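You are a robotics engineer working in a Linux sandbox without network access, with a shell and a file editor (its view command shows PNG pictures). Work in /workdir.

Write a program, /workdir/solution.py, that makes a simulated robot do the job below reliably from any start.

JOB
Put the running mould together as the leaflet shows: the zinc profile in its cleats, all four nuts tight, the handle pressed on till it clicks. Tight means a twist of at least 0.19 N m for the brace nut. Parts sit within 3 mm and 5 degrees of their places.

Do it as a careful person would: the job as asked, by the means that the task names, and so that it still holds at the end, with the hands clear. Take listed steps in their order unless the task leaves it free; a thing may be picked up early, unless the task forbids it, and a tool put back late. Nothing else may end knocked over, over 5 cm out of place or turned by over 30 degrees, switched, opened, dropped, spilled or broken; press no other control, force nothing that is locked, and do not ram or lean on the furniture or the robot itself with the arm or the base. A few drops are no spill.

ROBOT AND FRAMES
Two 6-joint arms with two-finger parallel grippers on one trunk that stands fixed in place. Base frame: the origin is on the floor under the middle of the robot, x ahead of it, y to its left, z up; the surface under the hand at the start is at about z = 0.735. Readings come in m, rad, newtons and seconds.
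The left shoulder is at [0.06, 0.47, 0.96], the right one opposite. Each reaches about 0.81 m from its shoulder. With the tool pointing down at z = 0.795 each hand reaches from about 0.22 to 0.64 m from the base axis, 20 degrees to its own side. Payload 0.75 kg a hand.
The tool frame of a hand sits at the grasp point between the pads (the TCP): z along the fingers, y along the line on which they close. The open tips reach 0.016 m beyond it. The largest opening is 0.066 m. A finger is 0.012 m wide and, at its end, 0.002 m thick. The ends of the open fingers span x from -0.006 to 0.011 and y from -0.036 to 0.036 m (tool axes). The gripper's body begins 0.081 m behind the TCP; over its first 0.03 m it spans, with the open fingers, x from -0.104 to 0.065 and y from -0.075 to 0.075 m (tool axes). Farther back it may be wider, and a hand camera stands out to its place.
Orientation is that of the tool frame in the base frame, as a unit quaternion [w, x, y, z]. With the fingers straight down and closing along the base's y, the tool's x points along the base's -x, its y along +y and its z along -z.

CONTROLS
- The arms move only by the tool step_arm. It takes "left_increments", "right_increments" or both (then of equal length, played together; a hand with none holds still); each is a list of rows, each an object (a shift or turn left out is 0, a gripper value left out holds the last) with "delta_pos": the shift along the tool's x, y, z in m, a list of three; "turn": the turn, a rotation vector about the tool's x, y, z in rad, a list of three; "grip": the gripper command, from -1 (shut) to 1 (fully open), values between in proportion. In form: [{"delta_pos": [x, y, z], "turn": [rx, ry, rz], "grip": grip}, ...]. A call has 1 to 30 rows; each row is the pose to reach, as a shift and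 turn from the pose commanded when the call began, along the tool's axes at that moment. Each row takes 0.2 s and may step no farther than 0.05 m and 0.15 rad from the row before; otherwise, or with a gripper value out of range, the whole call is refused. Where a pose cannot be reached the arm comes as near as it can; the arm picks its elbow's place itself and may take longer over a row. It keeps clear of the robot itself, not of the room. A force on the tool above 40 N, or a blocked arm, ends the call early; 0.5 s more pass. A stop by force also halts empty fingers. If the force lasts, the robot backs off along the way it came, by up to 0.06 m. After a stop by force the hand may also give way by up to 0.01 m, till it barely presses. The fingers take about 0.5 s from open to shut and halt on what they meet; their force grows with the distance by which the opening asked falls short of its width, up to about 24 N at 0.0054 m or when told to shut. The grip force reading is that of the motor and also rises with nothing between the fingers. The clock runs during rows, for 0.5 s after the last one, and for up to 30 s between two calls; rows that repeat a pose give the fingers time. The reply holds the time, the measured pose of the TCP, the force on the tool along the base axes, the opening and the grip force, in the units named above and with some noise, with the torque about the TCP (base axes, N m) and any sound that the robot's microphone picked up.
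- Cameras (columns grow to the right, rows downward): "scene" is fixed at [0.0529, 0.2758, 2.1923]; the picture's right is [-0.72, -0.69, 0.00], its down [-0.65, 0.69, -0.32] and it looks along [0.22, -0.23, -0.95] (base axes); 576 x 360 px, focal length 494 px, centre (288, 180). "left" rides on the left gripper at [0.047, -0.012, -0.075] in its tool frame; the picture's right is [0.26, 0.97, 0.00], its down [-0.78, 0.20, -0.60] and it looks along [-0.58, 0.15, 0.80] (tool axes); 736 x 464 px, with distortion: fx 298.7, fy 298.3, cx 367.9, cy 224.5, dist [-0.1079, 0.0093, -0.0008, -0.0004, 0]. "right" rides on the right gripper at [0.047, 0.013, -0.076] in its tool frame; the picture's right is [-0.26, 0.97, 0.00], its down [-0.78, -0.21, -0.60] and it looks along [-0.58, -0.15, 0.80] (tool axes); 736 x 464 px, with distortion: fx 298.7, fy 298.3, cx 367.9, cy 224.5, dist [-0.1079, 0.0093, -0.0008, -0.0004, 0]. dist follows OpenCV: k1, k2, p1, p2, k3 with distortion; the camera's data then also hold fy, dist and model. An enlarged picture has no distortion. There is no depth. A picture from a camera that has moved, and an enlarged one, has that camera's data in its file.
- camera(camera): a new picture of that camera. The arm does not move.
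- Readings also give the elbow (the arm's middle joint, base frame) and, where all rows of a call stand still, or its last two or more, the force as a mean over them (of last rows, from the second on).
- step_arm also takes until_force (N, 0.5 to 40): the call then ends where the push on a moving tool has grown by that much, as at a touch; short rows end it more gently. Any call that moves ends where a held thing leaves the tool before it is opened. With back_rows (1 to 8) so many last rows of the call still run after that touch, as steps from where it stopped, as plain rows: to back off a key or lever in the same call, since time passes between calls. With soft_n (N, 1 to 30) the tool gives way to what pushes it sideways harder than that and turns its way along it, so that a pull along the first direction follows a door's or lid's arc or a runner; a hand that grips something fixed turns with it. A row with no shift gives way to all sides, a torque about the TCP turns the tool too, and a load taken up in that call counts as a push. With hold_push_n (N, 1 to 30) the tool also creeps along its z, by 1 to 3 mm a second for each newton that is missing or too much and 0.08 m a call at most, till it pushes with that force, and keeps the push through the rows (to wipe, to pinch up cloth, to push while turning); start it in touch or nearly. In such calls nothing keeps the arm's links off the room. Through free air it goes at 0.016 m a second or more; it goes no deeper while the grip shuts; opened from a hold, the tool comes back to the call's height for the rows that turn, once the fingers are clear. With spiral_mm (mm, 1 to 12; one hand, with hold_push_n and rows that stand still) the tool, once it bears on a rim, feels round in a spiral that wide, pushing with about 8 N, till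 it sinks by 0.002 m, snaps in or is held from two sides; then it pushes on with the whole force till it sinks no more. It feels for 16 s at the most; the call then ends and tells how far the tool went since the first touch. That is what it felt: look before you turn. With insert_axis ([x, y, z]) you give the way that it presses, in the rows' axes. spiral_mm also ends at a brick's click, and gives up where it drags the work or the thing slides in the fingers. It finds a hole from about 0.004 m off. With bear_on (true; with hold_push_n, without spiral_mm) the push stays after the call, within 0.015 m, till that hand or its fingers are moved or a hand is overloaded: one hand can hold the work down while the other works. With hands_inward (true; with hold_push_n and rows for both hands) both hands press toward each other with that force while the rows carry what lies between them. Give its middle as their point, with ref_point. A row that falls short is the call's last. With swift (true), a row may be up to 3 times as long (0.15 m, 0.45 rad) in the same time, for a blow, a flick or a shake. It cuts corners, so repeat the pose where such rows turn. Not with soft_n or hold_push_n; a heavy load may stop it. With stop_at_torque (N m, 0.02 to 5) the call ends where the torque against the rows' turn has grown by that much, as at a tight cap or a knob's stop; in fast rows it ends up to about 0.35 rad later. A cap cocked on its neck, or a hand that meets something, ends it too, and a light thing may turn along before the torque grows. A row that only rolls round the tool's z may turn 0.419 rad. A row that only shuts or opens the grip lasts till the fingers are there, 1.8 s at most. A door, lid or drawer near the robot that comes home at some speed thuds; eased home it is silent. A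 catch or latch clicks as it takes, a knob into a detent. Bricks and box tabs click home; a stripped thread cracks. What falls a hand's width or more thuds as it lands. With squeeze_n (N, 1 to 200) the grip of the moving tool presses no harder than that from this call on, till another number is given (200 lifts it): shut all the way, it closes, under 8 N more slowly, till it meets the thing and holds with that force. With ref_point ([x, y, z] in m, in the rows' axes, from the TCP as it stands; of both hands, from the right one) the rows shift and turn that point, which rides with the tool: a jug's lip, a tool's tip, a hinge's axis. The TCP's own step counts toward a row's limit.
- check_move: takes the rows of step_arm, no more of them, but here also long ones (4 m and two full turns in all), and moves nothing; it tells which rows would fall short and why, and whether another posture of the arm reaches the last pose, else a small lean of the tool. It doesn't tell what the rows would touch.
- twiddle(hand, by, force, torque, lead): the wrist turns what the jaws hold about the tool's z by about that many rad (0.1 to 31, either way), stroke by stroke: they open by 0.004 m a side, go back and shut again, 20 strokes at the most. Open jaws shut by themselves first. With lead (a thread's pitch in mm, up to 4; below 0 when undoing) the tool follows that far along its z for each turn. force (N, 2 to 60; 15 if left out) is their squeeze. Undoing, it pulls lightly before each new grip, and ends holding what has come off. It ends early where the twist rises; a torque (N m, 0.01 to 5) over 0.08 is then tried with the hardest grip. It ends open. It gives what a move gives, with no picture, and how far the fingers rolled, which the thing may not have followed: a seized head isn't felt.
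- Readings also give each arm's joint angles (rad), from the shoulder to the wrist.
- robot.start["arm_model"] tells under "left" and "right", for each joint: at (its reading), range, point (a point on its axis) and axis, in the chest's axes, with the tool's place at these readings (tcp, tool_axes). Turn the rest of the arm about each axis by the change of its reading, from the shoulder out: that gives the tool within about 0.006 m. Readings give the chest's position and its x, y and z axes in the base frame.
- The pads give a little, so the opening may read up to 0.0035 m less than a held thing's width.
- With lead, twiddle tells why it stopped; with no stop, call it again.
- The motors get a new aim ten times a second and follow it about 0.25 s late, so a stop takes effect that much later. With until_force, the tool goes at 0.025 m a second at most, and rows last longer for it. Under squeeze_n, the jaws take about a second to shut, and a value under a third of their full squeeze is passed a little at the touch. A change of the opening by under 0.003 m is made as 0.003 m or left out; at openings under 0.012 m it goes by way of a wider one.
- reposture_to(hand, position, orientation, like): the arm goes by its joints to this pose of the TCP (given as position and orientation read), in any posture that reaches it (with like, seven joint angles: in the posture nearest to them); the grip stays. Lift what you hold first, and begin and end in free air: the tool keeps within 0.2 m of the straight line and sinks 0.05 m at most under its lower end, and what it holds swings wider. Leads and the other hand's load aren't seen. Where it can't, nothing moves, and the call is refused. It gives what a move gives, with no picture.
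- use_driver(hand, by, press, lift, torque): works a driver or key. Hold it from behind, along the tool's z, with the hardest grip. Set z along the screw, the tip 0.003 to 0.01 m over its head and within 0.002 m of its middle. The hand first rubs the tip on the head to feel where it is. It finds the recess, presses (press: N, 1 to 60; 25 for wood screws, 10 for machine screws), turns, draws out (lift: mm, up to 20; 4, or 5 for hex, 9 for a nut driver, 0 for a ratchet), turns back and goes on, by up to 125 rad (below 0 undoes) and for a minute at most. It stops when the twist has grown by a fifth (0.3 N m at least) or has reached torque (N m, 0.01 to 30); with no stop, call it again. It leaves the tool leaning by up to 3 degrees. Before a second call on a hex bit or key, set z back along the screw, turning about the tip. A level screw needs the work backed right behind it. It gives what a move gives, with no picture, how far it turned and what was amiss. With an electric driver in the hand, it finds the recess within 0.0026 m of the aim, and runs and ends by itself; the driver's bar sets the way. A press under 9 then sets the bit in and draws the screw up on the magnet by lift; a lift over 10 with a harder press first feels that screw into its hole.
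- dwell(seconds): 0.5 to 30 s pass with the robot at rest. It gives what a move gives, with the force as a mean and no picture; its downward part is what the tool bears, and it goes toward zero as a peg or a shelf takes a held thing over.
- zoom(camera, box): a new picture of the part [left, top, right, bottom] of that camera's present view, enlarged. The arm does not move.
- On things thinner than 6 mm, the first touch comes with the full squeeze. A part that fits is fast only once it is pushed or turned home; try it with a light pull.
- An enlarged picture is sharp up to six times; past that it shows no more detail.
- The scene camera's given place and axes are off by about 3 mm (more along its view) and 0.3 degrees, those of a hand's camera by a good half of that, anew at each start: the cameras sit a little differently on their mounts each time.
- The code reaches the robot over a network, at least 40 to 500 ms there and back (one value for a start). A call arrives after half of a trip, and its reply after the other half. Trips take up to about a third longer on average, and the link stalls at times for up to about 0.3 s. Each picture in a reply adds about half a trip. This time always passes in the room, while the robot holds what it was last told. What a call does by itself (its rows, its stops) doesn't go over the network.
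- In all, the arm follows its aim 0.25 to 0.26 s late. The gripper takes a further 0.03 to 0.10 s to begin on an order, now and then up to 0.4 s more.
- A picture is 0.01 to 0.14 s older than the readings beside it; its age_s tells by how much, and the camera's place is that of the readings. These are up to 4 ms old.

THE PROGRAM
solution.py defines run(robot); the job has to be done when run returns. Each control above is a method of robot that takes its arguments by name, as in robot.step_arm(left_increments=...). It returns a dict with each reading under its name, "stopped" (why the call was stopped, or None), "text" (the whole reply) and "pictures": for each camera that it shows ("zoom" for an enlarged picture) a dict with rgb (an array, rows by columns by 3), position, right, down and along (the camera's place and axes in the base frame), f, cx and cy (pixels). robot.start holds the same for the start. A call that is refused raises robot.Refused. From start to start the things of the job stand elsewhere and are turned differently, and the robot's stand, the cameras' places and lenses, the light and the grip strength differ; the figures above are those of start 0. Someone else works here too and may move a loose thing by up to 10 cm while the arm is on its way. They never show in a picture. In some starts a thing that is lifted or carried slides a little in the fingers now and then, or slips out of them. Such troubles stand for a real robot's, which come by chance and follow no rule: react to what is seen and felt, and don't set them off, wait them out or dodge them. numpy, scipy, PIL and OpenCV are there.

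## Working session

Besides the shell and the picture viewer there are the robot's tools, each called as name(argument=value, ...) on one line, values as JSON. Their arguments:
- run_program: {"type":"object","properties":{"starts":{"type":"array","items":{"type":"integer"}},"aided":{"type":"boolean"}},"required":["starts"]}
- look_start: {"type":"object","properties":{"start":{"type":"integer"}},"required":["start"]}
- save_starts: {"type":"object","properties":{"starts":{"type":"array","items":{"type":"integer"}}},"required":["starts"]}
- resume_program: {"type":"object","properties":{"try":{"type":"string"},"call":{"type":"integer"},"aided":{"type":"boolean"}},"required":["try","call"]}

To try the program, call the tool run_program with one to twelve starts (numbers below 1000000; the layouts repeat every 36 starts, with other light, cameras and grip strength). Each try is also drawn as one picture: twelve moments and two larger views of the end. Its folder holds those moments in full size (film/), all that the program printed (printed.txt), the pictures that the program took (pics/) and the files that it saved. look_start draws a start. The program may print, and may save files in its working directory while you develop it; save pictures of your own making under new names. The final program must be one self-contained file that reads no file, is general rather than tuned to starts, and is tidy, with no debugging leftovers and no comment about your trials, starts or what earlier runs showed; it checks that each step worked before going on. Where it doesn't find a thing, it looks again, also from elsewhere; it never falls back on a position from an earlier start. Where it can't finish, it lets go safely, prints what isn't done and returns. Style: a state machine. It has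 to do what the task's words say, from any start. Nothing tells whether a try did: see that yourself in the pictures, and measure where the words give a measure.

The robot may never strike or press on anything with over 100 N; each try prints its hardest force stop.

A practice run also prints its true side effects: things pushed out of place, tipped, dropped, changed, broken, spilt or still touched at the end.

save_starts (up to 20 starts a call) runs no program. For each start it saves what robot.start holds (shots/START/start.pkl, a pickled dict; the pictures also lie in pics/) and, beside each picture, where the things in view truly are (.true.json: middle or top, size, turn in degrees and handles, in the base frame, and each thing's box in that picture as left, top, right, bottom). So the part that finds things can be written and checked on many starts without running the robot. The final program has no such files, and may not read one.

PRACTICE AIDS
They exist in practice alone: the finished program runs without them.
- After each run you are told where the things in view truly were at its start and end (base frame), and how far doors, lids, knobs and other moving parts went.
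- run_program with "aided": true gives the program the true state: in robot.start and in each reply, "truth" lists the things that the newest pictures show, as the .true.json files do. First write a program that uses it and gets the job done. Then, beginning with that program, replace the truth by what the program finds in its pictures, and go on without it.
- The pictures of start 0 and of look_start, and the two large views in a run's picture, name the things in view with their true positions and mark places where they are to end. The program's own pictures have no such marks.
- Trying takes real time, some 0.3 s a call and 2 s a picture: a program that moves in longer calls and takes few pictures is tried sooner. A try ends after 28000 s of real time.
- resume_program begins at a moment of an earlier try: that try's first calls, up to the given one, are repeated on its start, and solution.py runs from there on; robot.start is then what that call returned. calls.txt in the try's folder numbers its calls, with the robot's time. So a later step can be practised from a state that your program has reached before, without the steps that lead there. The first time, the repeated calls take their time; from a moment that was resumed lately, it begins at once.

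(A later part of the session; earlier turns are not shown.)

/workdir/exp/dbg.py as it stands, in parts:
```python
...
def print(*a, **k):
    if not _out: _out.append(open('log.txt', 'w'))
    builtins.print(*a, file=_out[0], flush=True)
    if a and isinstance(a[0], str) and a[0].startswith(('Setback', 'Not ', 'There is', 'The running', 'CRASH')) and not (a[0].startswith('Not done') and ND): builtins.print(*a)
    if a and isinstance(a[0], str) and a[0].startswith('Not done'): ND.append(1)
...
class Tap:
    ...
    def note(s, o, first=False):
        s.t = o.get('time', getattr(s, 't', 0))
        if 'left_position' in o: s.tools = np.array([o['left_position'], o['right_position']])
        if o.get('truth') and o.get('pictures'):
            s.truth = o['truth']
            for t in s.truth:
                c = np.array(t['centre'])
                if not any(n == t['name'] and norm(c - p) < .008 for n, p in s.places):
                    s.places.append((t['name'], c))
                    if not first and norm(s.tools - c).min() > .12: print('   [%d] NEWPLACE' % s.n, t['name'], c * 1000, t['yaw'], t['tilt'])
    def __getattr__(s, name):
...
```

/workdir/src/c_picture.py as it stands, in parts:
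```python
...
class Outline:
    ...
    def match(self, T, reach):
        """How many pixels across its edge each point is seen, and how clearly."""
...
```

run_program(starts=[1,3,6,12,18,27], aided=true)

```text
start 1: the program ran to its end; ended at 2551 s after 1650 calls; force stops 0; side effects: none; picture: runs/026_start1/film.png
truly, at the start (base frame, m): stock middle [0.486, -0.36, 0.797], turned -90.0 degrees; zinc profile middle [0.406, -0.335, 0.795], turned -90.0 degrees; pillar middle [0.551, 0.276, 0.774], turned -49.0 degrees; long brace middle [0.495, 0.26, 0.757], turned -89.0 degrees; pillar middle [0.351, 0.357, 0.774], turned -117.0 degrees; short brace middle [0.435, 0.26, 0.757], turned -92.0 degrees; brace nut middle [0.55, 0.151, 0.752], turned -117.0 degrees; brace nut middle [0.241, 0.24, 0.752], turned -131.0 degrees; brace nut middle [0.381, -0.177, 0.752], turned 117.0 degrees; brace nut middle [0.244, -0.22, 0.752], turned -131.0 degrees; red handle middle [0.429, -0.228, 0.758], turned 103.0 degrees; running mould work board middle [0.4, -0.04, 0.749], turned -90.0 degrees; slipper middle [0.395, 0.03, 0.797], turned -90.0 degrees; leaflet middle [0.735, -0.049, 0.868], turned -82.0 degrees
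truly, at the end (base frame, m): stock middle [0.335, -0.117, 0.797], turned -141.0 degrees; zinc profile middle [0.308, -0.131, 0.8], turned -141.0 degrees; pillar middle [0.327, -0.001, 0.798], turned -43.0 degrees; long brace middle [0.298, -0.088, 0.834], turned -108.0 degrees; pillar middle [0.456, -0.152, 0.799], turned -95.0 degrees; short brace middle [0.385, -0.146, 0.834], turned -5.0 degrees; brace nut middle [0.327, 0.0, 0.847], turned 178.0 degrees; brace nut middle [0.456, -0.152, 0.847], turned 40.0 degrees; brace nut middle [0.315, -0.139, 0.847], turned 174.0 degrees; red handle middle [0.423, -0.464, 0.764], turned -19.0 degrees
Setback in check: the nut is not on its seat
Setback in slide: the slipper is not where it was
Setback in slide: the mould does not slide to its place
There is no way to get on with a tight nut on the end stud
Not done: a tight nut on the end stud

start 3: the program ran to its end; ended at 2936 s after 2427 calls; force stops 131, the hardest at 54 N; side effects: horse nut1 is still touched; horse nut3 is still touched; picture: runs/026_start3/film.png
truly, at the start (base frame, m): stock middle [0.536, -0.21, 0.797], turned -90.0 degrees; zinc profile middle [0.456, -0.185, 0.795], turned -90.0 degrees; pillar middle [0.354, 0.37, 0.774], turned 66.0 degrees; long brace middle [0.545, 0.41, 0.757], turned -89.0 degrees; pillar middle [0.583, 0.299, 0.774], turned -14.0 degrees; short brace middle [0.485, 0.41, 0.757], turned -92.0 degrees; brace nut middle [0.26, 0.406, 0.746], turned -86.0 degrees; brace nut middle [0.425, 0.341, 0.752], turned 102.0 degrees; brace nut middle [0.402, -0.253, 0.752], turned -152.0 degrees; brace nut middle [0.516, 0.006, 0.752], turned -11.0 degrees; red handle middle [0.364, -0.204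, 0.758], turned 170.0 degrees; slipper middle [0.445, 0.18, 0.797], turned -90.0 degrees; running mould work board middle [0.45, 0.11, 0.749], turned -90.0 degrees; leaflet middle [0.77, 0.107, 0.868], turned -94.0 degrees
truly, at the end (base frame, m): stock middle [0.374, 0.227, 0.797], turned -101.0 degrees; zinc profile middle [0.363, 0.199, 0.8], turned -101.0 degrees; pillar middle [0.489, 0.276, 0.798], turned 67.0 degrees; long brace middle [0.329, 0.227, 0.834], turned 111.0 degrees; pillar middle [0.294, 0.314, 0.798], turned 10.0 degrees; short brace middle [0.431, 0.235, 0.834], turned -146.0 degrees; brace nut middle [0.471, 0.345, 0.757], turned -11.0 degrees; brace nut middle [0.475, 0.28, 0.87], turned 8.0 degrees; brace nut middle [0.446, 0.282, 0.776], turned -10.0 degrees; brace nut middle [0.49, 0.276, 0.853], turned -173.0 degrees; red handle middle [0.364, -0.205, 0.758], turned 170.0 degrees; slipper middle [0.391, 0.295, 0.797], turned -101.0 degrees; running mould work board middle [0.45, 0.109, 0.749], turned -90.0 degrees; leaflet middle [0.77, 0.107, 0.868], turned -94.0 degrees
Setback in pick: the nut is not where it was
Setback in pick: the nut slipped out of the fingers
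Setback in check: the nut is not on its seat
Setback in check: the nut is not on its seat
Setback in fit: the nut does not go in
Setback in check: the nut is not on its seat
Setback in pick: the nut has moved
Setback in slide: the fingers did not get hold of the stock
Setback in slide: the stock has moved
Setback in slide: the mould does not slide to its place
Setback in check: the nut is not on its seat
Setback in fit: the nut does not go in
There is no way to get on with a tight nut on the far stud
Not done: a tight nut on the far stud

start 6: the program ran to its end; ended at 1899 s after 1648 calls; force stops 0; side effects: none; picture: runs/026_start6/film.png
truly, at the start (base frame, m): stock middle [0.436, -0.31, 0.797], turned -90.0 degrees; zinc profile middle [0.356, -0.285, 0.795], turned -90.0 degrees; pillar middle [0.306, 0.178, 0.774], turned 154.0 degrees; long brace middle [0.445, 0.31, 0.757], turned -89.0 degrees; pillar middle [0.328, 0.273, 0.774], turned 103.0 degrees; short brace middle [0.385, 0.31, 0.757], turned -92.0 degrees; brace nut middle [0.487, 0.277, 0.752], turned -16.0 degrees; brace nut middle [0.246, 0.282, 0.752], turned 71.0 degrees; brace nut middle [0.384, -0.124, 0.752], turned -58.0 degrees; brace nut middle [0.497, -0.352, 0.752], turned 81.0 degrees; red handle middle [0.301, -0.2, 0.758], turned -174.0 degrees; slipper middle [0.345, 0.08, 0.797], turned -90.0 degrees; running mould work board middle [0.35, 0.01, 0.749], turned -90.0 degrees; leaflet middle [0.701, 0.02, 0.868], turned -82.0 degrees
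truly, at the end (base frame, m): stock middle [0.271, 0.023, 0.797], turned -111.0 degrees; zinc profile middle [0.254, -0.002, 0.8], turned -111.0 degrees; pillar middle [0.207, 0.122, 0.799], turned 123.0 degrees; long brace middle [0.226, 0.03, 0.834], turned 102.0 degrees; pillar middle [0.393, 0.051, 0.799], turned -116.0 degrees; short brace middle [0.329, 0.022, 0.834], turned 24.0 degrees; brace nut middle [0.393, 0.051, 0.847], turned 56.0 degrees; brace nut middle [0.206, 0.123, 0.847], turned -81.0 degrees; brace nut middle [0.264, -0.006, 0.847], turned -79.0 degrees; brace nut middle [0.243, -0.06, 0.847], turned 155.0 degrees; red handle middle [0.301, 0.092, 0.85], turned -32.0 degrees
Setback in fit: the nut does not go in
The running mould is together.

start 12: the program ran to its end; ended at 1972 s after 1489 calls; force stops 55, the hardest at 45 N; side effects: horse nut1 is still touched; picture: runs/026_start12/film.png
truly, at the start (base frame, m): stock middle [0.586, -0.26, 0.797], turned -90.0 degrees; zinc profile middle [0.506, -0.235, 0.795], turned -90.0 degrees; pillar middle [0.387, 0.193, 0.774], turned 167.0 degrees; long brace middle [0.595, 0.36, 0.757], turned -89.0 degrees; pillar middle [0.412, 0.431, 0.774], turned -76.0 degrees; short brace middle [0.535, 0.36, 0.757], turned -92.0 degrees; brace nut middle [0.462, 0.502, 0.752], turned 40.0 degrees; brace nut middle [0.368, 0.068, 0.752], turned -170.0 degrees; brace nut middle [0.463, -0.159, 0.752], turned 63.0 degrees; brace nut middle [0.649, -0.287, 0.752], turned 178.0 degrees; red handle middle [0.449, -0.073, 0.758], turned -17.0 degrees; slipper middle [0.495, 0.13, 0.797], turned -90.0 degrees; running mould work board middle [0.5, 0.06, 0.749], turned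 -90.0 degrees
truly, at the end (base frame, m): stock middle [0.423, 0.187, 0.797], turned -89.0 degrees; zinc profile middle [0.418, 0.157, 0.8], turned -88.0 degrees; long brace middle [0.377, 0.177, 0.834], turned 124.0 degrees; pillar middle [0.526, 0.258, 0.798], turned -82.0 degrees; short brace middle [0.477, 0.208, 0.834], turned -134.0 degrees; brace nut middle [0.526, 0.258, 0.853], turned 107.0 degrees; brace nut middle [0.534, 0.258, 0.87], turned 123.0 degrees; brace nut middle [0.339, -0.151, 0.752], turned 67.0 degrees; brace nut middle [0.649, -0.287, 0.752], turned 178.0 degrees; red handle middle [0.358, -0.207, 0.764], turned 50.0 degrees; slipper middle [0.426, 0.257, 0.797], turned -89.0 degrees; running mould work board middle [0.5, 0.06, 0.749], turned -90.0 degrees; leaflet middle [0.859, 0.097, 0.868], turned -106.0 degrees
Setback in check: the nut is not on its seat
Setback in fit: the nut does not go in
Setback in fit: the nut does not go in
There is no way to get on with a tight nut on the far stud
Not done: a tight nut on the far stud

start 18: the program ran to its end; ended at 1726 s after 1257 calls; force stops 26, the hardest at 53 N; side effects: horse nut0 is still touched; horse nut3 is still touched; horse stock does not stay where it was left; horse brace1 does not stay where it was left; horse profile does not stay where it was left; horse brace0 does not stay where it was left; picture: runs/026_start18/film.png
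truly, at the start (base frame, m): stock middle [0.536, -0.41, 0.797], turned -90.0 degrees; zinc profile middle [0.456, -0.385, 0.795], turned -90.0 degrees; pillar middle [0.34, 0.129, 0.774], turned 80.0 degrees; long brace middle [0.545, 0.21, 0.757], turned -89.0 degrees; pillar middle [0.499, -0.134, 0.774], turned -26.0 degrees; short brace middle [0.485, 0.21, 0.757], turned -92.0 degrees; brace nut middle [0.623, 0.148, 0.752], turned -40.0 degrees; brace nut middle [0.281, 0.08, 0.752], turned 46.0 degrees; brace nut middle [0.484, -0.247, 0.752], turned 28.0 degrees; brace nut middle [0.645, -0.353, 0.747], turned 98.0 degrees; red handle middle [0.398, -0.27, 0.758], turned 58.0 degrees; slipper middle [0.445, -0.02, 0.797], turned -90.0 degrees; running mould work board middle [0.45, -0.09, 0.749], turned -90.0 degrees
truly, at the end (base frame, m): stock middle [0.288, -0.039, 0.795], turned -127.0 degrees; zinc profile middle [0.264, -0.06, 0.795], turned -127.0 degrees; pillar middle [0.413, -0.047, 0.8], turned 42.0 degrees; long brace middle [0.246, -0.02, 0.831], turned 84.0 degrees; pillar middle [0.256, 0.075, 0.799], turned -2.0 degrees; short brace middle [0.342, -0.057, 0.833], turned -172.0 degrees; brace nut middle [0.27, -0.068, 0.848], turned -49.0 degrees; brace nut middle [0.412, -0.049, 0.849], turned 54.0 degrees; brace nut middle [0.254, 0.073, 0.848], turned -83.0 degrees; brace nut middle [0.272, -0.064, 0.865], turned 142.0 degrees; red handle middle [0.398, -0.27, 0.758], turned 58.0 degrees; slipper middle [0.335, 0.014, 0.798], turned -128.0 degrees; running mould work board middle [0.45, -0.09, 0.749], turned -90.0 degrees
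Setback in fit: the slipper is not where it was
Setback in check: the nut is not on its seat
Setback in fit: the nut does not go in
There is no way to get on with a tight nut on the middle stud
Not done: a tight nut on the middle stud

start 27: the program ran to its end; ended at 1098 s after 764 calls; force stops 0; side effects: none; picture: runs/026_start27/film.png
truly, at the start (base frame, m): stock middle [0.486, -0.41, 0.797], turned -90.0 degrees; zinc profile middle [0.406, -0.385, 0.795], turned -90.0 degrees; pillar middle [0.54, 0.255, 0.774], turned -60.0 degrees; long brace middle [0.495, 0.21, 0.757], turned -89.0 degrees; pillar middle [0.269, 0.13, 0.774], turned 177.0 degrees; short brace middle [0.435, 0.21, 0.757], turned -92.0 degrees; brace nut middle [0.306, 0.351, 0.752], turned 32.0 degrees; brace nut middle [0.294, -0.094, 0.752], turned -162.0 degrees; brace nut middle [0.29, -0.419, 0.752], turned 39.0 degrees; brace nut middle [0.392, -0.166, 0.752], turned 31.0 degrees; red handle middle [0.343, -0.266, 0.758], turned 159.0 degrees; slipper middle [0.395, -0.02, 0.797], turned -90.0 degrees; running mould work board middle [0.4, -0.09, 0.749], turned -90.0 degrees
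truly, at the end (base frame, m): stock middle [0.305, 0.098, 0.797], turned -132.0 degrees; zinc profile middle [0.28, 0.08, 0.8], turned -132.0 degrees; pillar middle [0.282, 0.214, 0.799], turned -57.0 degrees; long brace middle [0.265, 0.123, 0.834], turned 80.0 degrees; pillar middle [0.428, 0.079, 0.798], turned -166.0 degrees; short brace middle [0.357, 0.077, 0.834], turned 2.0 degrees; brace nut middle [0.429, 0.079, 0.847], turned -60.0 degrees; brace nut middle [0.26, -0.32, 0.752], turned 102.0 degrees; brace nut middle [0.538, -0.458, 0.752], turned 38.0 degrees; brace nut middle [0.392, -0.166, 0.752], turned 31.0 degrees; red handle middle [0.343, -0.266, 0.758], turned 159.0 degrees
Setback in tighten: the nut is stuck above the brace
Setback in fit: the slipper is not where it was
Setback in search: no free way for the left hand
Setback in search: no free way for the left hand
Setback in search: no free way for the left hand
Not found: the slipper
Not done: a tight nut on the near stud
```

```bash
cd /workdir && cat > lg.sh <<'EOF'
#!/bin/bash
# lg.sh run from to [all]: condensed log between two call numbers
python3 - "$@" <<'PY'
import sys,re
run,a,b=sys.argv[1],int(sys.argv[2]),int(sys.argv[3]); lvl=int(sys.argv[4]) if len(sys.argv)>4 else 0
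n=0; last=''
for l in open(f'/workdir/runs/{run}/log.txt'):
    m=re.match(r'== \w+ call (\d+)|\s+pic (\d+)|\s+\[(\d+)\]|\s+(?:nut|enter|line_up|lower|approach|at)\s+(\d+)',l)
    if m: n=int([g for g in m.groups() if g][0])
    if not a<=n<=b: continue
    if lvl<2 and l.startswith('      pic'): continue
    if lvl<1 and (re.match(r'   (line_up|enter|lower|approach) ',l) or 'NEWPLACE' in l): continue
    if 'STOPPED' in l and 'STOPPED' in last: continue
    last=l
    print(re.sub(r' +',' ',l.rstrip())[:230])
PY
EOF
chmod +x lg.sh; ./lg.sh 026_start12 480 1100 1
```

```text
 PLAN fit pillar by left cost 0.0 from [410.1 433.4 793.2] tilt 1 to [529.1 250.7 768. ] slants 1 0 w 20.1
== fit call 480 t 705 cpu 110
 approach 485 [ -1.1 -1.2 110.4] turn [0.1 0.3 0.3] q3 1.10 f [-8.2 3.9 -0.9]
 line_up 488 [ 0.3 0.2 90.6] turn [-0.2 -0. -0. ] q3 1.14 f [ 3.7 -1.9 4.5]
 line_up 496 [ 0.4 -0.2 85.2] turn [0.2 0.3 0.2] q3 1.13 f [ 0.7 -0.3 0.4]
 enter 499 [ 0.5 0.3 82.5] turn [ 0.3 0.5 -0.1] q3 1.13 f [-2.7 0.5 2. ]
 enter 502 [ 0.1 0.6 79.8] turn [0.4 0.8 0.3] q3 1.13 f [-5. 2.8 0.9]
 enter 505 [-0.8 0.2 76.8] turn [0.4 1. 0.3] q3 1.13 f [-4.1 3. 0.5]
 lower 508 [ 0.2 -0.3 51.1] turn [0.2 0.2 0.3] q3 1.20 f [ 3.5 -1.4 3.6]
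 lower 511 [ 0.3 0.9 25.9] turn [0.3 0.1 0.3] q3 1.23 f [ 2.9 -2.7 3.1]
 lower 514 [0.4 0.1 1.3] turn [ 0.2 0.2 -0.1] q3 1.25 f [ 2.6 -1.3 3.7]
== check call 516 t 748 cpu 117
 rest True [ 0.1 -0.3 0.1] turn [ 0.1 -0. 0.2]
== tick call 518 t 748 cpu 118
Done: a pillar on the far stud
== choose call 518 t 748 cpu 118
 PLAN fit pillar by left cost 0.0 from [336.5 471.3 744.5] tilt 0 to [329.6 249.8 768.1] slants 0 0 w 32.5
== pick call 518 t 748 cpu 119
 PLAN fit pillar by left cost 0.0 from [338.3 471.5 792.7] tilt 1 to [329.6 249.7 768.1] slants 1 0 w 20.8
== fit call 529 t 771 cpu 120
 approach 534 [ -1. 0.4 110.8] turn [-0.1 0. 0.1] q3 1.93 f [-3.8 4.5 -1.9]
 line_up 537 [ 0.8 -1.2 91.4] turn [-0.1 -0.3 0.1] q3 1.96 f [ 1.4 -1.1 2.9]
 line_up 543 [ 0.6 -0. 84.9] turn [0.2 0.2 0.1] q3 1.96 f [-5.8 4.9 -0.8]
 enter 546 [ 0.7 -1. 85.2] turn [ 0. 0.2 -0.3] q3 1.96 f [-1.9 1.1 2.1]
 enter 549 [ 0.6 -1.2 85.1] turn [ 0. 0.2 -0.3] q3 1.96 f [-0.9 2. 1.3]
 enter 552 [-0.2 -0.9 82.9] turn [ 0.3 0.8 -0.3] q3 1.96 f [-5.7 4.2 -0.7]
 enter 555 [ 1.7 -1.2 82.1] turn [ 0.4 0.1 -0.3] q3 1.96 f [1.1 0.9 3.5]
 enter 558 [ 0.6 -1.7 81.9] turn [0.1 0.6 0.1] q3 1.96 f [ 1.2 -1.7 4. ]
 enter 561 [ 0.8 -1. 81.4] turn [0.3 0.6 0.5] q3 1.96 f [ 0.2 -1. 3.5]
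 enter 564 [ 0.6 -0.5 80.7] turn [0.5 0.5 0.2] q3 1.96 f [-0.1 1.4 3.1]
 enter 567 [ 0.5 -0.3 79.9] turn [ 0.2 0.5 -0.1] q3 1.96 f [1.3 0.2 3.7]
 enter 570 [ 0.4 -0.4 79.4] turn [ 0.2 0.4 -0.1] q3 1.97 f [0.2 0.6 2.7]
 enter 573 [ 0.9 0.2 77.8] turn [0.1 0.3 0.3] q3 1.97 f [ 0. -1. 2.6]
 lower 576 [ 0.3 -0.6 54.1] turn [ 0.1 0.2 -0.1] q3 2.01 f [ 0.5 -0.4 4.1]
 lower 579 [ 0.9 0.1 29.1] turn [-0.1 -0.1 0. ] q3 2.04 f [ 0.6 -1.9 3.6]
 lower 582 [ 0.1 -0.8 5.6] turn [-0. 0.2 0.1] q3 2.05 f [ 1.7 -0.3 4. ]
 lower 585 [ 0.4 -0.4 -0.2] turn [-0. -0. 0.1] q3 2.06 f [0.7 0.2 8.2]
== check call 587 t 830 cpu 131
 rest True [ 0.3 -0.7 0.1] turn [-0. 0. -0.2]
== tick call 589 t 830 cpu 131
Done: a pillar on the near stud
== choose call 589 t 830 cpu 131
 PLAN fit long brace by left cost 0.1 from [593.4 362.1 752. ] tilt 0 to [383.1 168.8 828.1] slants 0 0 w 33.8
== pick call 589 t 830 cpu 132
 PLAN fit long brace by left cost 0.0 from [593.6 362. 793.2] tilt 1 to [382.9 168.3 828.1] slants 0 1 w 21.4
== fit call 600 t 851 cpu 134
 approach 605 [ 0.1 0.2 51.3 0.4 0.4 53. ] turn [ 0.5 0.2 -0.1] q3 1.57 f [0.8 0.9 2.6]
 line_up 608 [ 0.6 -0.7 30.8 0.8 -0.6 30.9] turn [ 0.1 -0.1 -0.1] q3 1.61 f [ 1.5 -2. 3.5]
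 line_up 616 [ 0.8 0. 23.7 0.1 -0.5 26.3] turn [0.7 0.5 0.3] q3 1.60 f [-5.5 5.1 0.7]
 line_up 624 [ 2.3 -0.7 27.2 1.8 -1.1 27.6] turn [0.1 0. 0.2] q3 1.60 f [ 8.1 -8.3 -0.8]
 line_up 632 [ 0.2 0.3 24.5 -0.3 -0. 24.7] turn [ 0.1 -0.1 0.2] q3 1.62 f [ 4.6 -5.6 -3.9]
 enter 635 [-0. 0.8 22.9 -0.5 0.5 22.1] turn [-0.1 -0.3 0.2] q3 1.63 f [ 7.2 -8.6 -2.3]
 enter 638 [ 0.1 0.8 22.6 -0.2 0.6 20.9] turn [-0.4 -0.4 0.1] q3 1.63 f [ 8.4 -7.3 -0.6]
 enter 641 [-0.8 -0.2 22.8 -0.3 0. 20.1] turn [-0.6 -0.5 -0.2] q3 1.64 f [ 6.5 -5.1 -2.2]
 enter 644 [-1.7 -0.5 20.2 -1.1 -0.2 17.8] turn [-0.6 -0.4 -0.2] q3 1.64 f [-0.7 1.6 2. ]
 enter 647 [-1.4 -0.1 16.2 -1.4 -0.1 15.4] turn [-0.2 -0.1 0. ] q3 1.64 f [-4.2 1.9 2.3]
 lower 650 [-0. -0.2 0.2 -0.2 -0.3 0.2] turn [ 0. -0. 0.1] q3 1.65 f [ 1.6 -2. 12.4]
== check call 652 t 913 cpu 145
 rest True [ 0.1 -0.2 0.3 -0.2 -0.4 0.3] turn [-0. 0.1 0.1]
== tick call 654 t 913 cpu 145
Done: the long brace on its studs
== choose call 654 t 913 cpu 145
 PLAN fit short brace by left cost 0.0 from [533.3 361.9 752.1] tilt 0 to [482.2 199.3 828.7] slants 0 0 w 34.4
== pick call 654 t 913 cpu 146
 PLAN fit short brace by left cost 0.0 from [533.7 361.7 798.3] tilt 1 to [482.2 199.3 828.7] slants 1 1 w 21.4
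== fit call 668 t 939 cpu 147
 approach 673 [-2.1 0.8 48.4 -1.4 0.1 50.1] turn [-0.6 0.4 0.4] q3 1.27 f [ 1.3 -0.5 2.5]
 line_up 676 [-0.7 -1.1 29.1 -0.9 -0.9 29.1] turn [-0.1 -0.1 -0.1] q3 1.29 f [ 3.5 -1.2 3.1]
 line_up 682 [-0.3 0.2 24.6 -0.1 0.1 24.5] turn [0.3 0.2 0.1] q3 1.29 f [-9.9 6.9 -0.9]
 enter 685 [ 0.4 -0.6 24.5 0.5 -0.7 24.2] turn [0.2 0. 0. ] q3 1.28 f [-4.2 1.9 2.3]
 enter 688 [ 0.4 -0.1 21.5 0.5 -0.3 21.4] turn [0.2 0.1 0.1] q3 1.29 f [-5.7 3.8 1.1]
 enter 691 [ 0.5 0.7 18.9 0.5 0.7 19.3] turn [ 0.1 0.4 -0. ] q3 1.28 f [-3.7 2.7 0.7]
 enter 694 [ 0.5 0.9 17.1 0.6 0.8 17.6] turn [0.2 0.5 0.1] q3 1.28 f [-5.9 3.3 1.1]
 enter 697 [ 0.4 0.6 15. 0.5 0.4 15.3] turn [0.3 0.5 0.1] q3 1.28 f [-5. 4.7 0.3]
 lower 700 [ 0.6 -0.2 -0.6 0.5 -0.1 -0.9] turn [-0.1 -0.3 -0. ] q3 1.31 f [ 4.5 -2.6 4.6]
== check call 702 t 980 cpu 156
 rest True [-0.1 -0.4 -0.3 -0.1 -0.4 -0.5] turn [0.2 0.1 0. ]
== tick call 704 t 980 cpu 157
Done: the short brace on its studs
== choose call 704 t 980 cpu 157
 PLAN fit nut by left cost 0.2 from [460.2 503.8 744.1] tilt 0 to [531.2 250.5 845.1] slants 0 0 w 34.4
== pick call 704 t 980 cpu 160
 PLAN fit nut by left cost 0.1 from [462.1 504.6 791.4] tilt 4 to [531.3 250.3 845.2] slants 1 3 w 24.2
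== fit call 716 t 1007 cpu 161
 approach 721 [ 0.7 -0.2 36.9] turn [-1.8 -2.6 -0.1] q3 1.20 f [-7.6 4. -0.7]
 line_up 724 [-0.7 -0.5 17.2] turn [-0.3 0. -0.4] q3 1.16 f [-11.4 6.5 -1.7]
 line_up 732 [ 0.2 -0.5 13.5] turn [-0.2 -0. -0.1] q3 1.15 f [ 3.5 -3.8 3.1]
 enter 735 [ 0.3 0.3 12.5] turn [-0.5 -0.2 -0.2] q3 1.15 f [-6.3 2.9 1. ]
 enter 738 [ 0.2 -0.2 10.5] turn [-0.3 -0. -0. ] q3 1.15 f [-1.9 1.7 1.5]
 enter 741 [ 0.1 -0.4 8.4] turn [-0.3 0.2 -0.2] q3 1.15 f [-11.3 5.4 -0.6]
 enter 744 [ 0.3 -0.7 6.8] turn [-0.4 0.1 -0.3] q3 1.15 f [-0.4 1.4 0.7]
== check call 746 t 1042 cpu 165
 rest False [ 0.9 -3.1 6.1] turn [0.1 0.4 0.1]
 at 748 check:2180
Setback in check: the nut is not on its seat
== recover call 748 t 1042 cpu 166
== choose call 750 t 1047 cpu 166
== search call 750 t 1047 cpu 166
 board [498.7 61.6 748.7] tilt 0
 leaflet [838.2 105.3 869. ] tilt 1
 slipper [431.1 249.1 797.6] tilt 0
 stock [427.7 178.7 797.8] tilt 0
 zinc [421. 148.3 800.4] tilt 0
 long brace [381.5 168.6 834.2] tilt 0
 short brace [481.4 199.4 834.2] tilt 0
 pillar [531.2 250.8 798.9] tilt 0
 pillar [331.7 246.2 798.7] tilt 0
 nut [353.6 217.8 757. ] tilt 152
 nut [ 338. -149.8 751.9] tilt 0
 nut [518.5 492.3 752.2] tilt 1
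 nut [ 648.4 -285.3 752.2] tilt 0
 handle [ 357. -205.7 764.3] tilt 0
== choose call 878 t 1364 cpu 267
 PLAN fit nut by left cost 0.2 from [518.4 492.5 744.2] tilt 1 to [531. 251.3 845.6] slants 1 0 w 66.0
== pick call 878 t 1364 cpu 269
 PLAN fit nut by left cost 0.0 from [514.4 492.5 787.6] tilt 3 to [531. 251.3 845.6] slants 1 2 w 25.7
== fit call 889 t 1386 cpu 269
 approach 894 [-0.9 1. 38.8] turn [ 0.4 0.6 -0.5] q3 1.18 f [-9.5 5. -1.6]
 line_up 897 [-0.4 0.9 22.3] turn [ 0.9 0.5 -0.2] q3 1.21 f [ 1.3 -1.8 10.2]
 line_up 905 [ 1.1 -0.7 21.8] turn [ 0.1 -0.1 -0. ] q3 1.24 f [-6.5 2.1 16.6]
 line_up 913 [ 1.1 -0.8 21.4] turn [0.4 0.9 0.1] q3 1.24 f [-5.9 3.7 19.3]
 line_up 921 [ 1.9 -1.3 18.5] turn [-0.4 -0.8 0.1] q3 1.27 f [ 6.1 -3.1 28. ]
 enter 924 [ 1.7 -1.3 20.6] turn [-0.2 -0.8 0.1] q3 1.27 f [ 8.9 -3.7 30.8]
 enter 927 [ 1.5 -1.3 20.7] turn [ 0.1 -0.5 0.1] q3 1.27 f [-2. -0.3 23.4]
 enter 930 [ 1.3 -1.1 21.3] turn [-1.3 -1.5 0. ] q3 1.27 f [ 7.1 -3.4 28.6]
 enter 933 [ 1.5 -1.3 21.6] turn [-1.8 -1.7 -0. ] q3 1.25 f [-5. 3.2 21.6]
 enter 936 [ 1.4 -1.1 21.6] turn [-1.6 -1.6 0.1] q3 1.23 f [-5.2 1.9 21.5]
 enter 939 [ 1.3 -1.2 21.7] turn [-1.5 -1.7 -0.3] q3 1.20 f [-5.7 1.7 22.5]
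 enter 942 [ 1.3 -1.1 21.6] turn [-1.7 -1.9 0.1] q3 1.17 f [-4.3 2.2 23.1]
 enter 945 [ 0.4 -0.7 21.6] turn [-1.1 -1.9 0.2] q3 1.15 f [-6.2 3.2 20.6]
 enter 948 [ 0.3 -0.6 21.7] turn [-0.3 -0.8 -0.2] q3 1.12 f [-7.2 3.3 23.5]
 enter 951 [ 0.3 -0.5 21.7] turn [-0.2 -0.7 -0.1] q3 1.12 f [-4.8 0.9 26.5]
 enter 954 [ 0.4 -0.6 21.6] turn [-0.5 -1.1 -0. ] q3 1.12 f [ 5.3 -4.1 32.3]
 enter 957 [ 0.3 -0.5 21.7] turn [-0.6 -1. 0. ] q3 1.10 f [-6.5 1.6 24.1]
 enter 960 [ 0.1 -0.5 21.5] turn [-0.8 -0.9 -0.1] q3 1.10 f [-8.1 2. 25.7]
 enter 963 [-0.2 -0.7 21.7] turn [-0.3 -0.2 -0.2] q3 1.09 f [-8. 3. 26.2]
 enter 966 [-0. -0.6 21.7] turn [-0.3 -0.3 -0.2] q3 1.08 f [-8.2 2.5 27.3]
 enter 969 [-0.1 -0.6 21.7] turn [-0.3 -0.3 -0.2] q3 1.08 f [-5. 1.7 30.8]
 line_up 972 [-0. -0.7 21.6] turn [-0.3 -0.3 -0.1] q3 1.07 f [-11.2 3.2 28.3]
 [975] STOPPED step_arm: stopped in row 1 (left hand): the force on the tool passed its limit at 40 N (the readings are from after the stop); the commanded pose is now the measured one
 line_up 980 [ 1. -0.8 22.4] turn [-0.3 -0.8 0.1] q3 1.07 f [ 9.3 -5.2 7.2]
 [981] STOPPED step_arm: stopped in row 5 (left hand): the force on the tool passed its limit at 40 N (the readings are from after the stop); the commanded pose is now the measured one
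 line_up 988 [ 0.8 0.2 22.2] turn [-0.8 -1.8 -0.1] q3 1.10 f [16. -9.1 12.7]
 [989] STOPPED step_arm: stopped in row 4 (left hand): the force on the tool passed its limit at 40 N (the readings are from after the stop); the commanded pose is now the measured one
 line_up 996 [ 1.8 -1.2 22.5] turn [-0.6 -1.1 -0. ] q3 1.06 f [ 7.1 -3.1 6.3]
 enter 999 [ 1.5 -0.4 22.3] turn [-1. -1.8 -0.1] q3 1.08 f [16.2 -7.8 8.4]
 enter 1002 [ 1.3 -0.4 21.9] turn [-0.3 -1. 0.1] q3 1.06 f [-14. 5.9 33.2]
 enter 1005 [ 1.3 -0.3 21.9] turn [-0.1 -0.8 0.2] q3 1.05 f [-12.4 5.2 36.5]
 enter 1008 [ 1.4 -0.3 21.9] turn [-0.3 -0.7 0.2] q3 1.05 f [-14.2 4.6 35.4]
 [1009] STOPPED step_arm: stopped in row 1 (left hand): the force on the tool passed its limit at 40 N (the readings are from after the stop); the commanded pose is now the measured one
 enter 1011 [ 1.3 -0.5 22.6] turn [-0.4 -0.7 0.1] q3 1.05 f [ 1.1 -1.1 6.2]
 enter 1014 [-0.2 0.4 22.4] turn [-0.8 -1.1 0.2] q3 1.05 f [15.8 -7.9 8.5]
 [1015] STOPPED step_arm: stopped in row 4 (left hand): the force on the tool passed its limit at 40 N (the readings are from after the stop); the commanded pose is now the measured one
 enter 1017 [-0.7 0.7 22.6] turn [0.9 0.7 0.4] q3 1.00 f [ 1.7 -1.5 5.8]
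 enter 1020 [-0.6 0.8 22.3] turn [0.9 0.7 0.5] q3 1.02 f [ 9.1 -6.5 35. ]
 enter 1023 [-0.6 0.9 22.3] turn [0.7 0.4 0.4] q3 1.02 f [ 9.7 -7.2 36. ]
 enter 1026 [-0.5 0.8 22.3] turn [ 0.4 0.2 -0.1] q3 1.03 f [ 9.5 -7.7 36.4]
 enter 1029 [-0.5 0.8 22.4] turn [ 0.3 0. -0.1] q3 1.03 f [ 7.2 -5.4 38.3]
 [1030] STOPPED step_arm: stopped in row 1 (left hand): the force on the tool passed its limit at 40 N (the readings are from after the stop); the commanded pose is now the measured one
 enter 1032 [-0.4 0.9 23.2] turn [-0. -0.1 0.2] q3 1.04 f [-0.4 0.4 5.3]
 enter 1035 [-0.4 1. 22.6] turn [-0.5 -1.1 -0.1] q3 1.05 f [ 9. -4.2 10.6]
 [1036] STOPPED step_arm: stopped in row 4 (left hand): the force on the tool passed its limit at 40 N (the readings are from after the stop); the commanded pose is now the measured one
 enter 1038 [-0.3 0.6 22.7] turn [ 0. -0.6 -0.2] q3 1.03 f [ 4.3 -1.9 6.6]
 enter 1041 [-0.2 0.6 22.7] turn [-1. -1. 0.3] q3 1.04 f [12.6 -6.6 12.2]
 [1042] STOPPED step_arm: stopped in row 4 (left hand): the force on the tool passed its limit at 40 N (the readings are from after the stop); the commanded pose is now the measured one
 enter 1044 [ 0.5 0.1 22.9] turn [-0.7 -0.7 0.4] q3 1.02 f [ 6.6 -3.7 6.2]
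 [1045] STOPPED step_arm: stopped in row 6 (left hand): the force on the tool passed its limit at 40 N (the readings are from after the stop); the commanded pose is now the measured one
 line_up 1047 [ 0.4 0.3 25.9] turn [4. 4.2 0.3] q3 1.00 f [ 6.4 -3. 6.5]
 [1048] STOPPED step_arm: stopped in row 4 (left hand): the force on the tool passed its limit at 41 N (the readings are from after the stop); the commanded pose is now the measured one
 line_up 1055 [ 4.4 -1.8 23.9] turn [-2.1 -2.4 0.1] q3 1.17 f [ 4.3 -3.1 4.4]
 [1056] STOPPED step_arm: stopped in row 6 (left hand): the force on the tool passed its limit at 41 N (the readings are from after the stop); the commanded pose is now the measured one
 line_up 1063 [ 1.5 0.1 22.6] turn [ 0. -0.7 -0.2] q3 1.12 f [ 2.6 -1.8 4. ]
 [1065] STOPPED step_arm: stopped in row 5 (left hand): the force on the tool passed its limit at 40 N (the readings are from after the stop); the commanded pose is now the measured one
 line_up 1071 [ 3. -1.2 22.9] turn [-1.5 -1.9 -0.1] q3 1.13 f [ 3.2 -2.8 4.9]
 enter 1074 [ 3.9 -0.7 22.6] turn [-1.6 -2.4 0.2] q3 1.11 f [-7.6 4.1 36.8]
 enter 1077 [ 2.4 0.6 26.2] turn [-1.1 -1.5 0.2] q3 1.09 f [-13.1 6.5 -1.3]
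 enter 1080 [ 0.8 0.7 28. ] turn [-0.7 -0.6 0. ] q3 1.08 f [-13.3 6.6 -2.1]
 enter 1083 [ 1.6 -0. 28.4] turn [-1.3 -1.3 -0. ] q3 1.07 f [-10.7 6.7 -1.1]
 enter 1086 [ 1. -0.5 27.5] turn [-0.6 -0.8 0. ] q3 1.06 f [-13. 7.1 -1.6]
 enter 1089 [ 1.4 -0.6 27.6] turn [-0.5 -1. 0.1] q3 1.06 f [-4.9 3.5 0.2]
 enter 1092 [ 1. -0.1 25.8] turn [ 0.1 -0.7 0. ] q3 1.05 f [-11.9 7.5 -1.6]
 enter 1095 [-0.7 -0.1 25.6] turn [-0.3 -1.4 0.2] q3 1.05 f [ 1.2 -0.6 0.5]
 enter 1098 [-0.4 0.2 24.7] turn [ 0.2 -0.3 -0.1] q3 1.03 f [-13.7 5.4 -1.5]
```

```bash
cd /workdir && ./lg.sh 026_start12 730 752 2; cat mont.py; python mont.py m.png 2 1 0 runs/026_start12/o0743.jpg runs/026_start12/o0744.jpg runs/026_start12/o0747.jpg runs/026_start12/o0748.jpg
```

```text
 pic 731 r f1615 boar:0.89 slip:0.63 shor:0.93 pill:1.00 nut:0.81
 pic 732 l f298 boar:1.00 slip:1.00 stoc:1.00 leaf:1.00 shor:0.88 pill:0.93 nut:0.74 nut:0.64
 line_up 732 [ 0.2 -0.5 13.5] turn [-0.2 -0. -0.1] q3 1.15 f [ 3.5 -3.8 3.1]
 pic 734 r f1615 boar:0.90 slip:0.66 shor:0.93 pill:1.00 nut:0.81
 pic 735 l f298 boar:0.99 slip:1.00 stoc:1.00 leaf:1.00 shor:0.88 pill:0.77 nut:0.71 nut:0.58
 enter 735 [ 0.3 0.3 12.5] turn [-0.5 -0.2 -0.2] q3 1.15 f [-6.3 2.9 1. ]
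 pic 737 r f1615 boar:0.92 slip:0.66 shor:0.92 pill:1.00 nut:0.75
 pic 738 l f298 boar:0.99 slip:1.00 stoc:1.00 leaf:1.00 shor:0.88 pill:0.75 nut:0.78 nut:0.64
 enter 738 [ 0.2 -0.2 10.5] turn [-0.3 -0. -0. ] q3 1.15 f [-1.9 1.7 1.5]
 pic 740 r f1615 boar:0.95 slip:1.00 shor:0.93 pill:1.00 nut:0.77
 pic 741 l f298 boar:0.98 slip:1.00 stoc:1.00 leaf:1.00 shor:0.88 pill:0.82 nut:0.79 nut:0.61
 enter 741 [ 0.1 -0.4 8.4] turn [-0.3 0.2 -0.2] q3 1.15 f [-11.3 5.4 -0.6]
 pic 743 r f1615 boar:0.91 slip:0.79 shor:0.91 pill:1.00 nut:0.75
 pic 744 l f298 boar:0.99 slip:1.00 stoc:1.00 shor:0.87 leaf:1.00 pill:0.70 nut:0.77 nut:0.65
 enter 744 [ 0.3 -0.7 6.8] turn [-0.4 0.1 -0.3] q3 1.15 f [-0.4 1.4 0.7]
== check call 746 t 1042 cpu 165
 pic 747 r f1613 boar:0.77 slip:0.53 shor:0.23 pill:0.23
 pic 748 l f993 boar:1.00 slip:0.23 shor:0.23 pill:0.17
 rest False [ 0.9 -3.1 6.1] turn [0.1 0.4 0.1]
 at 748 check:2180
Setback in check: the nut is not on its seat
== recover call 748 t 1042 cpu 166
== choose call 750 t 1047 cpu 166
== search call 750 t 1047 cpu 166
import sys,cv2,numpy as np
# mont.py out cols scale rot files...
out=sys.argv[1]; cols=int(sys.argv[2]); sc=float(sys.argv[3]); rot=int(sys.argv[4]); fs=sys.argv[5:]
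im=[]
for f in fs:
    i=cv2.imread(f)
    if rot: i=i[::-1,::-1].copy()
    i=(255*(i/255.)**0.75).astype(np.uint8)
    if sc!=1: i=cv2.resize(i,None,fx=sc,fy=sc,interpolation=cv2.INTER_AREA)
    cv2.putText(i,f.split('/')[-1][:-4],(3,14),0,0.5,(0,255,255),1); im.append(i)
H=max(i.shape[0] for i in im);W=max(i.shape[1] for i in im)
im=[cv2.copyMakeBorder(i,0,H-i.shape[0],0,W-i.shape[1],0) for i in im]
while len(im)%cols: im.append(np.zeros_like(im[0]))
cv2.imwrite(out,np.vstack([np.hstack(im[k:k+cols]) for k in range(0,len(im),cols)]))
```

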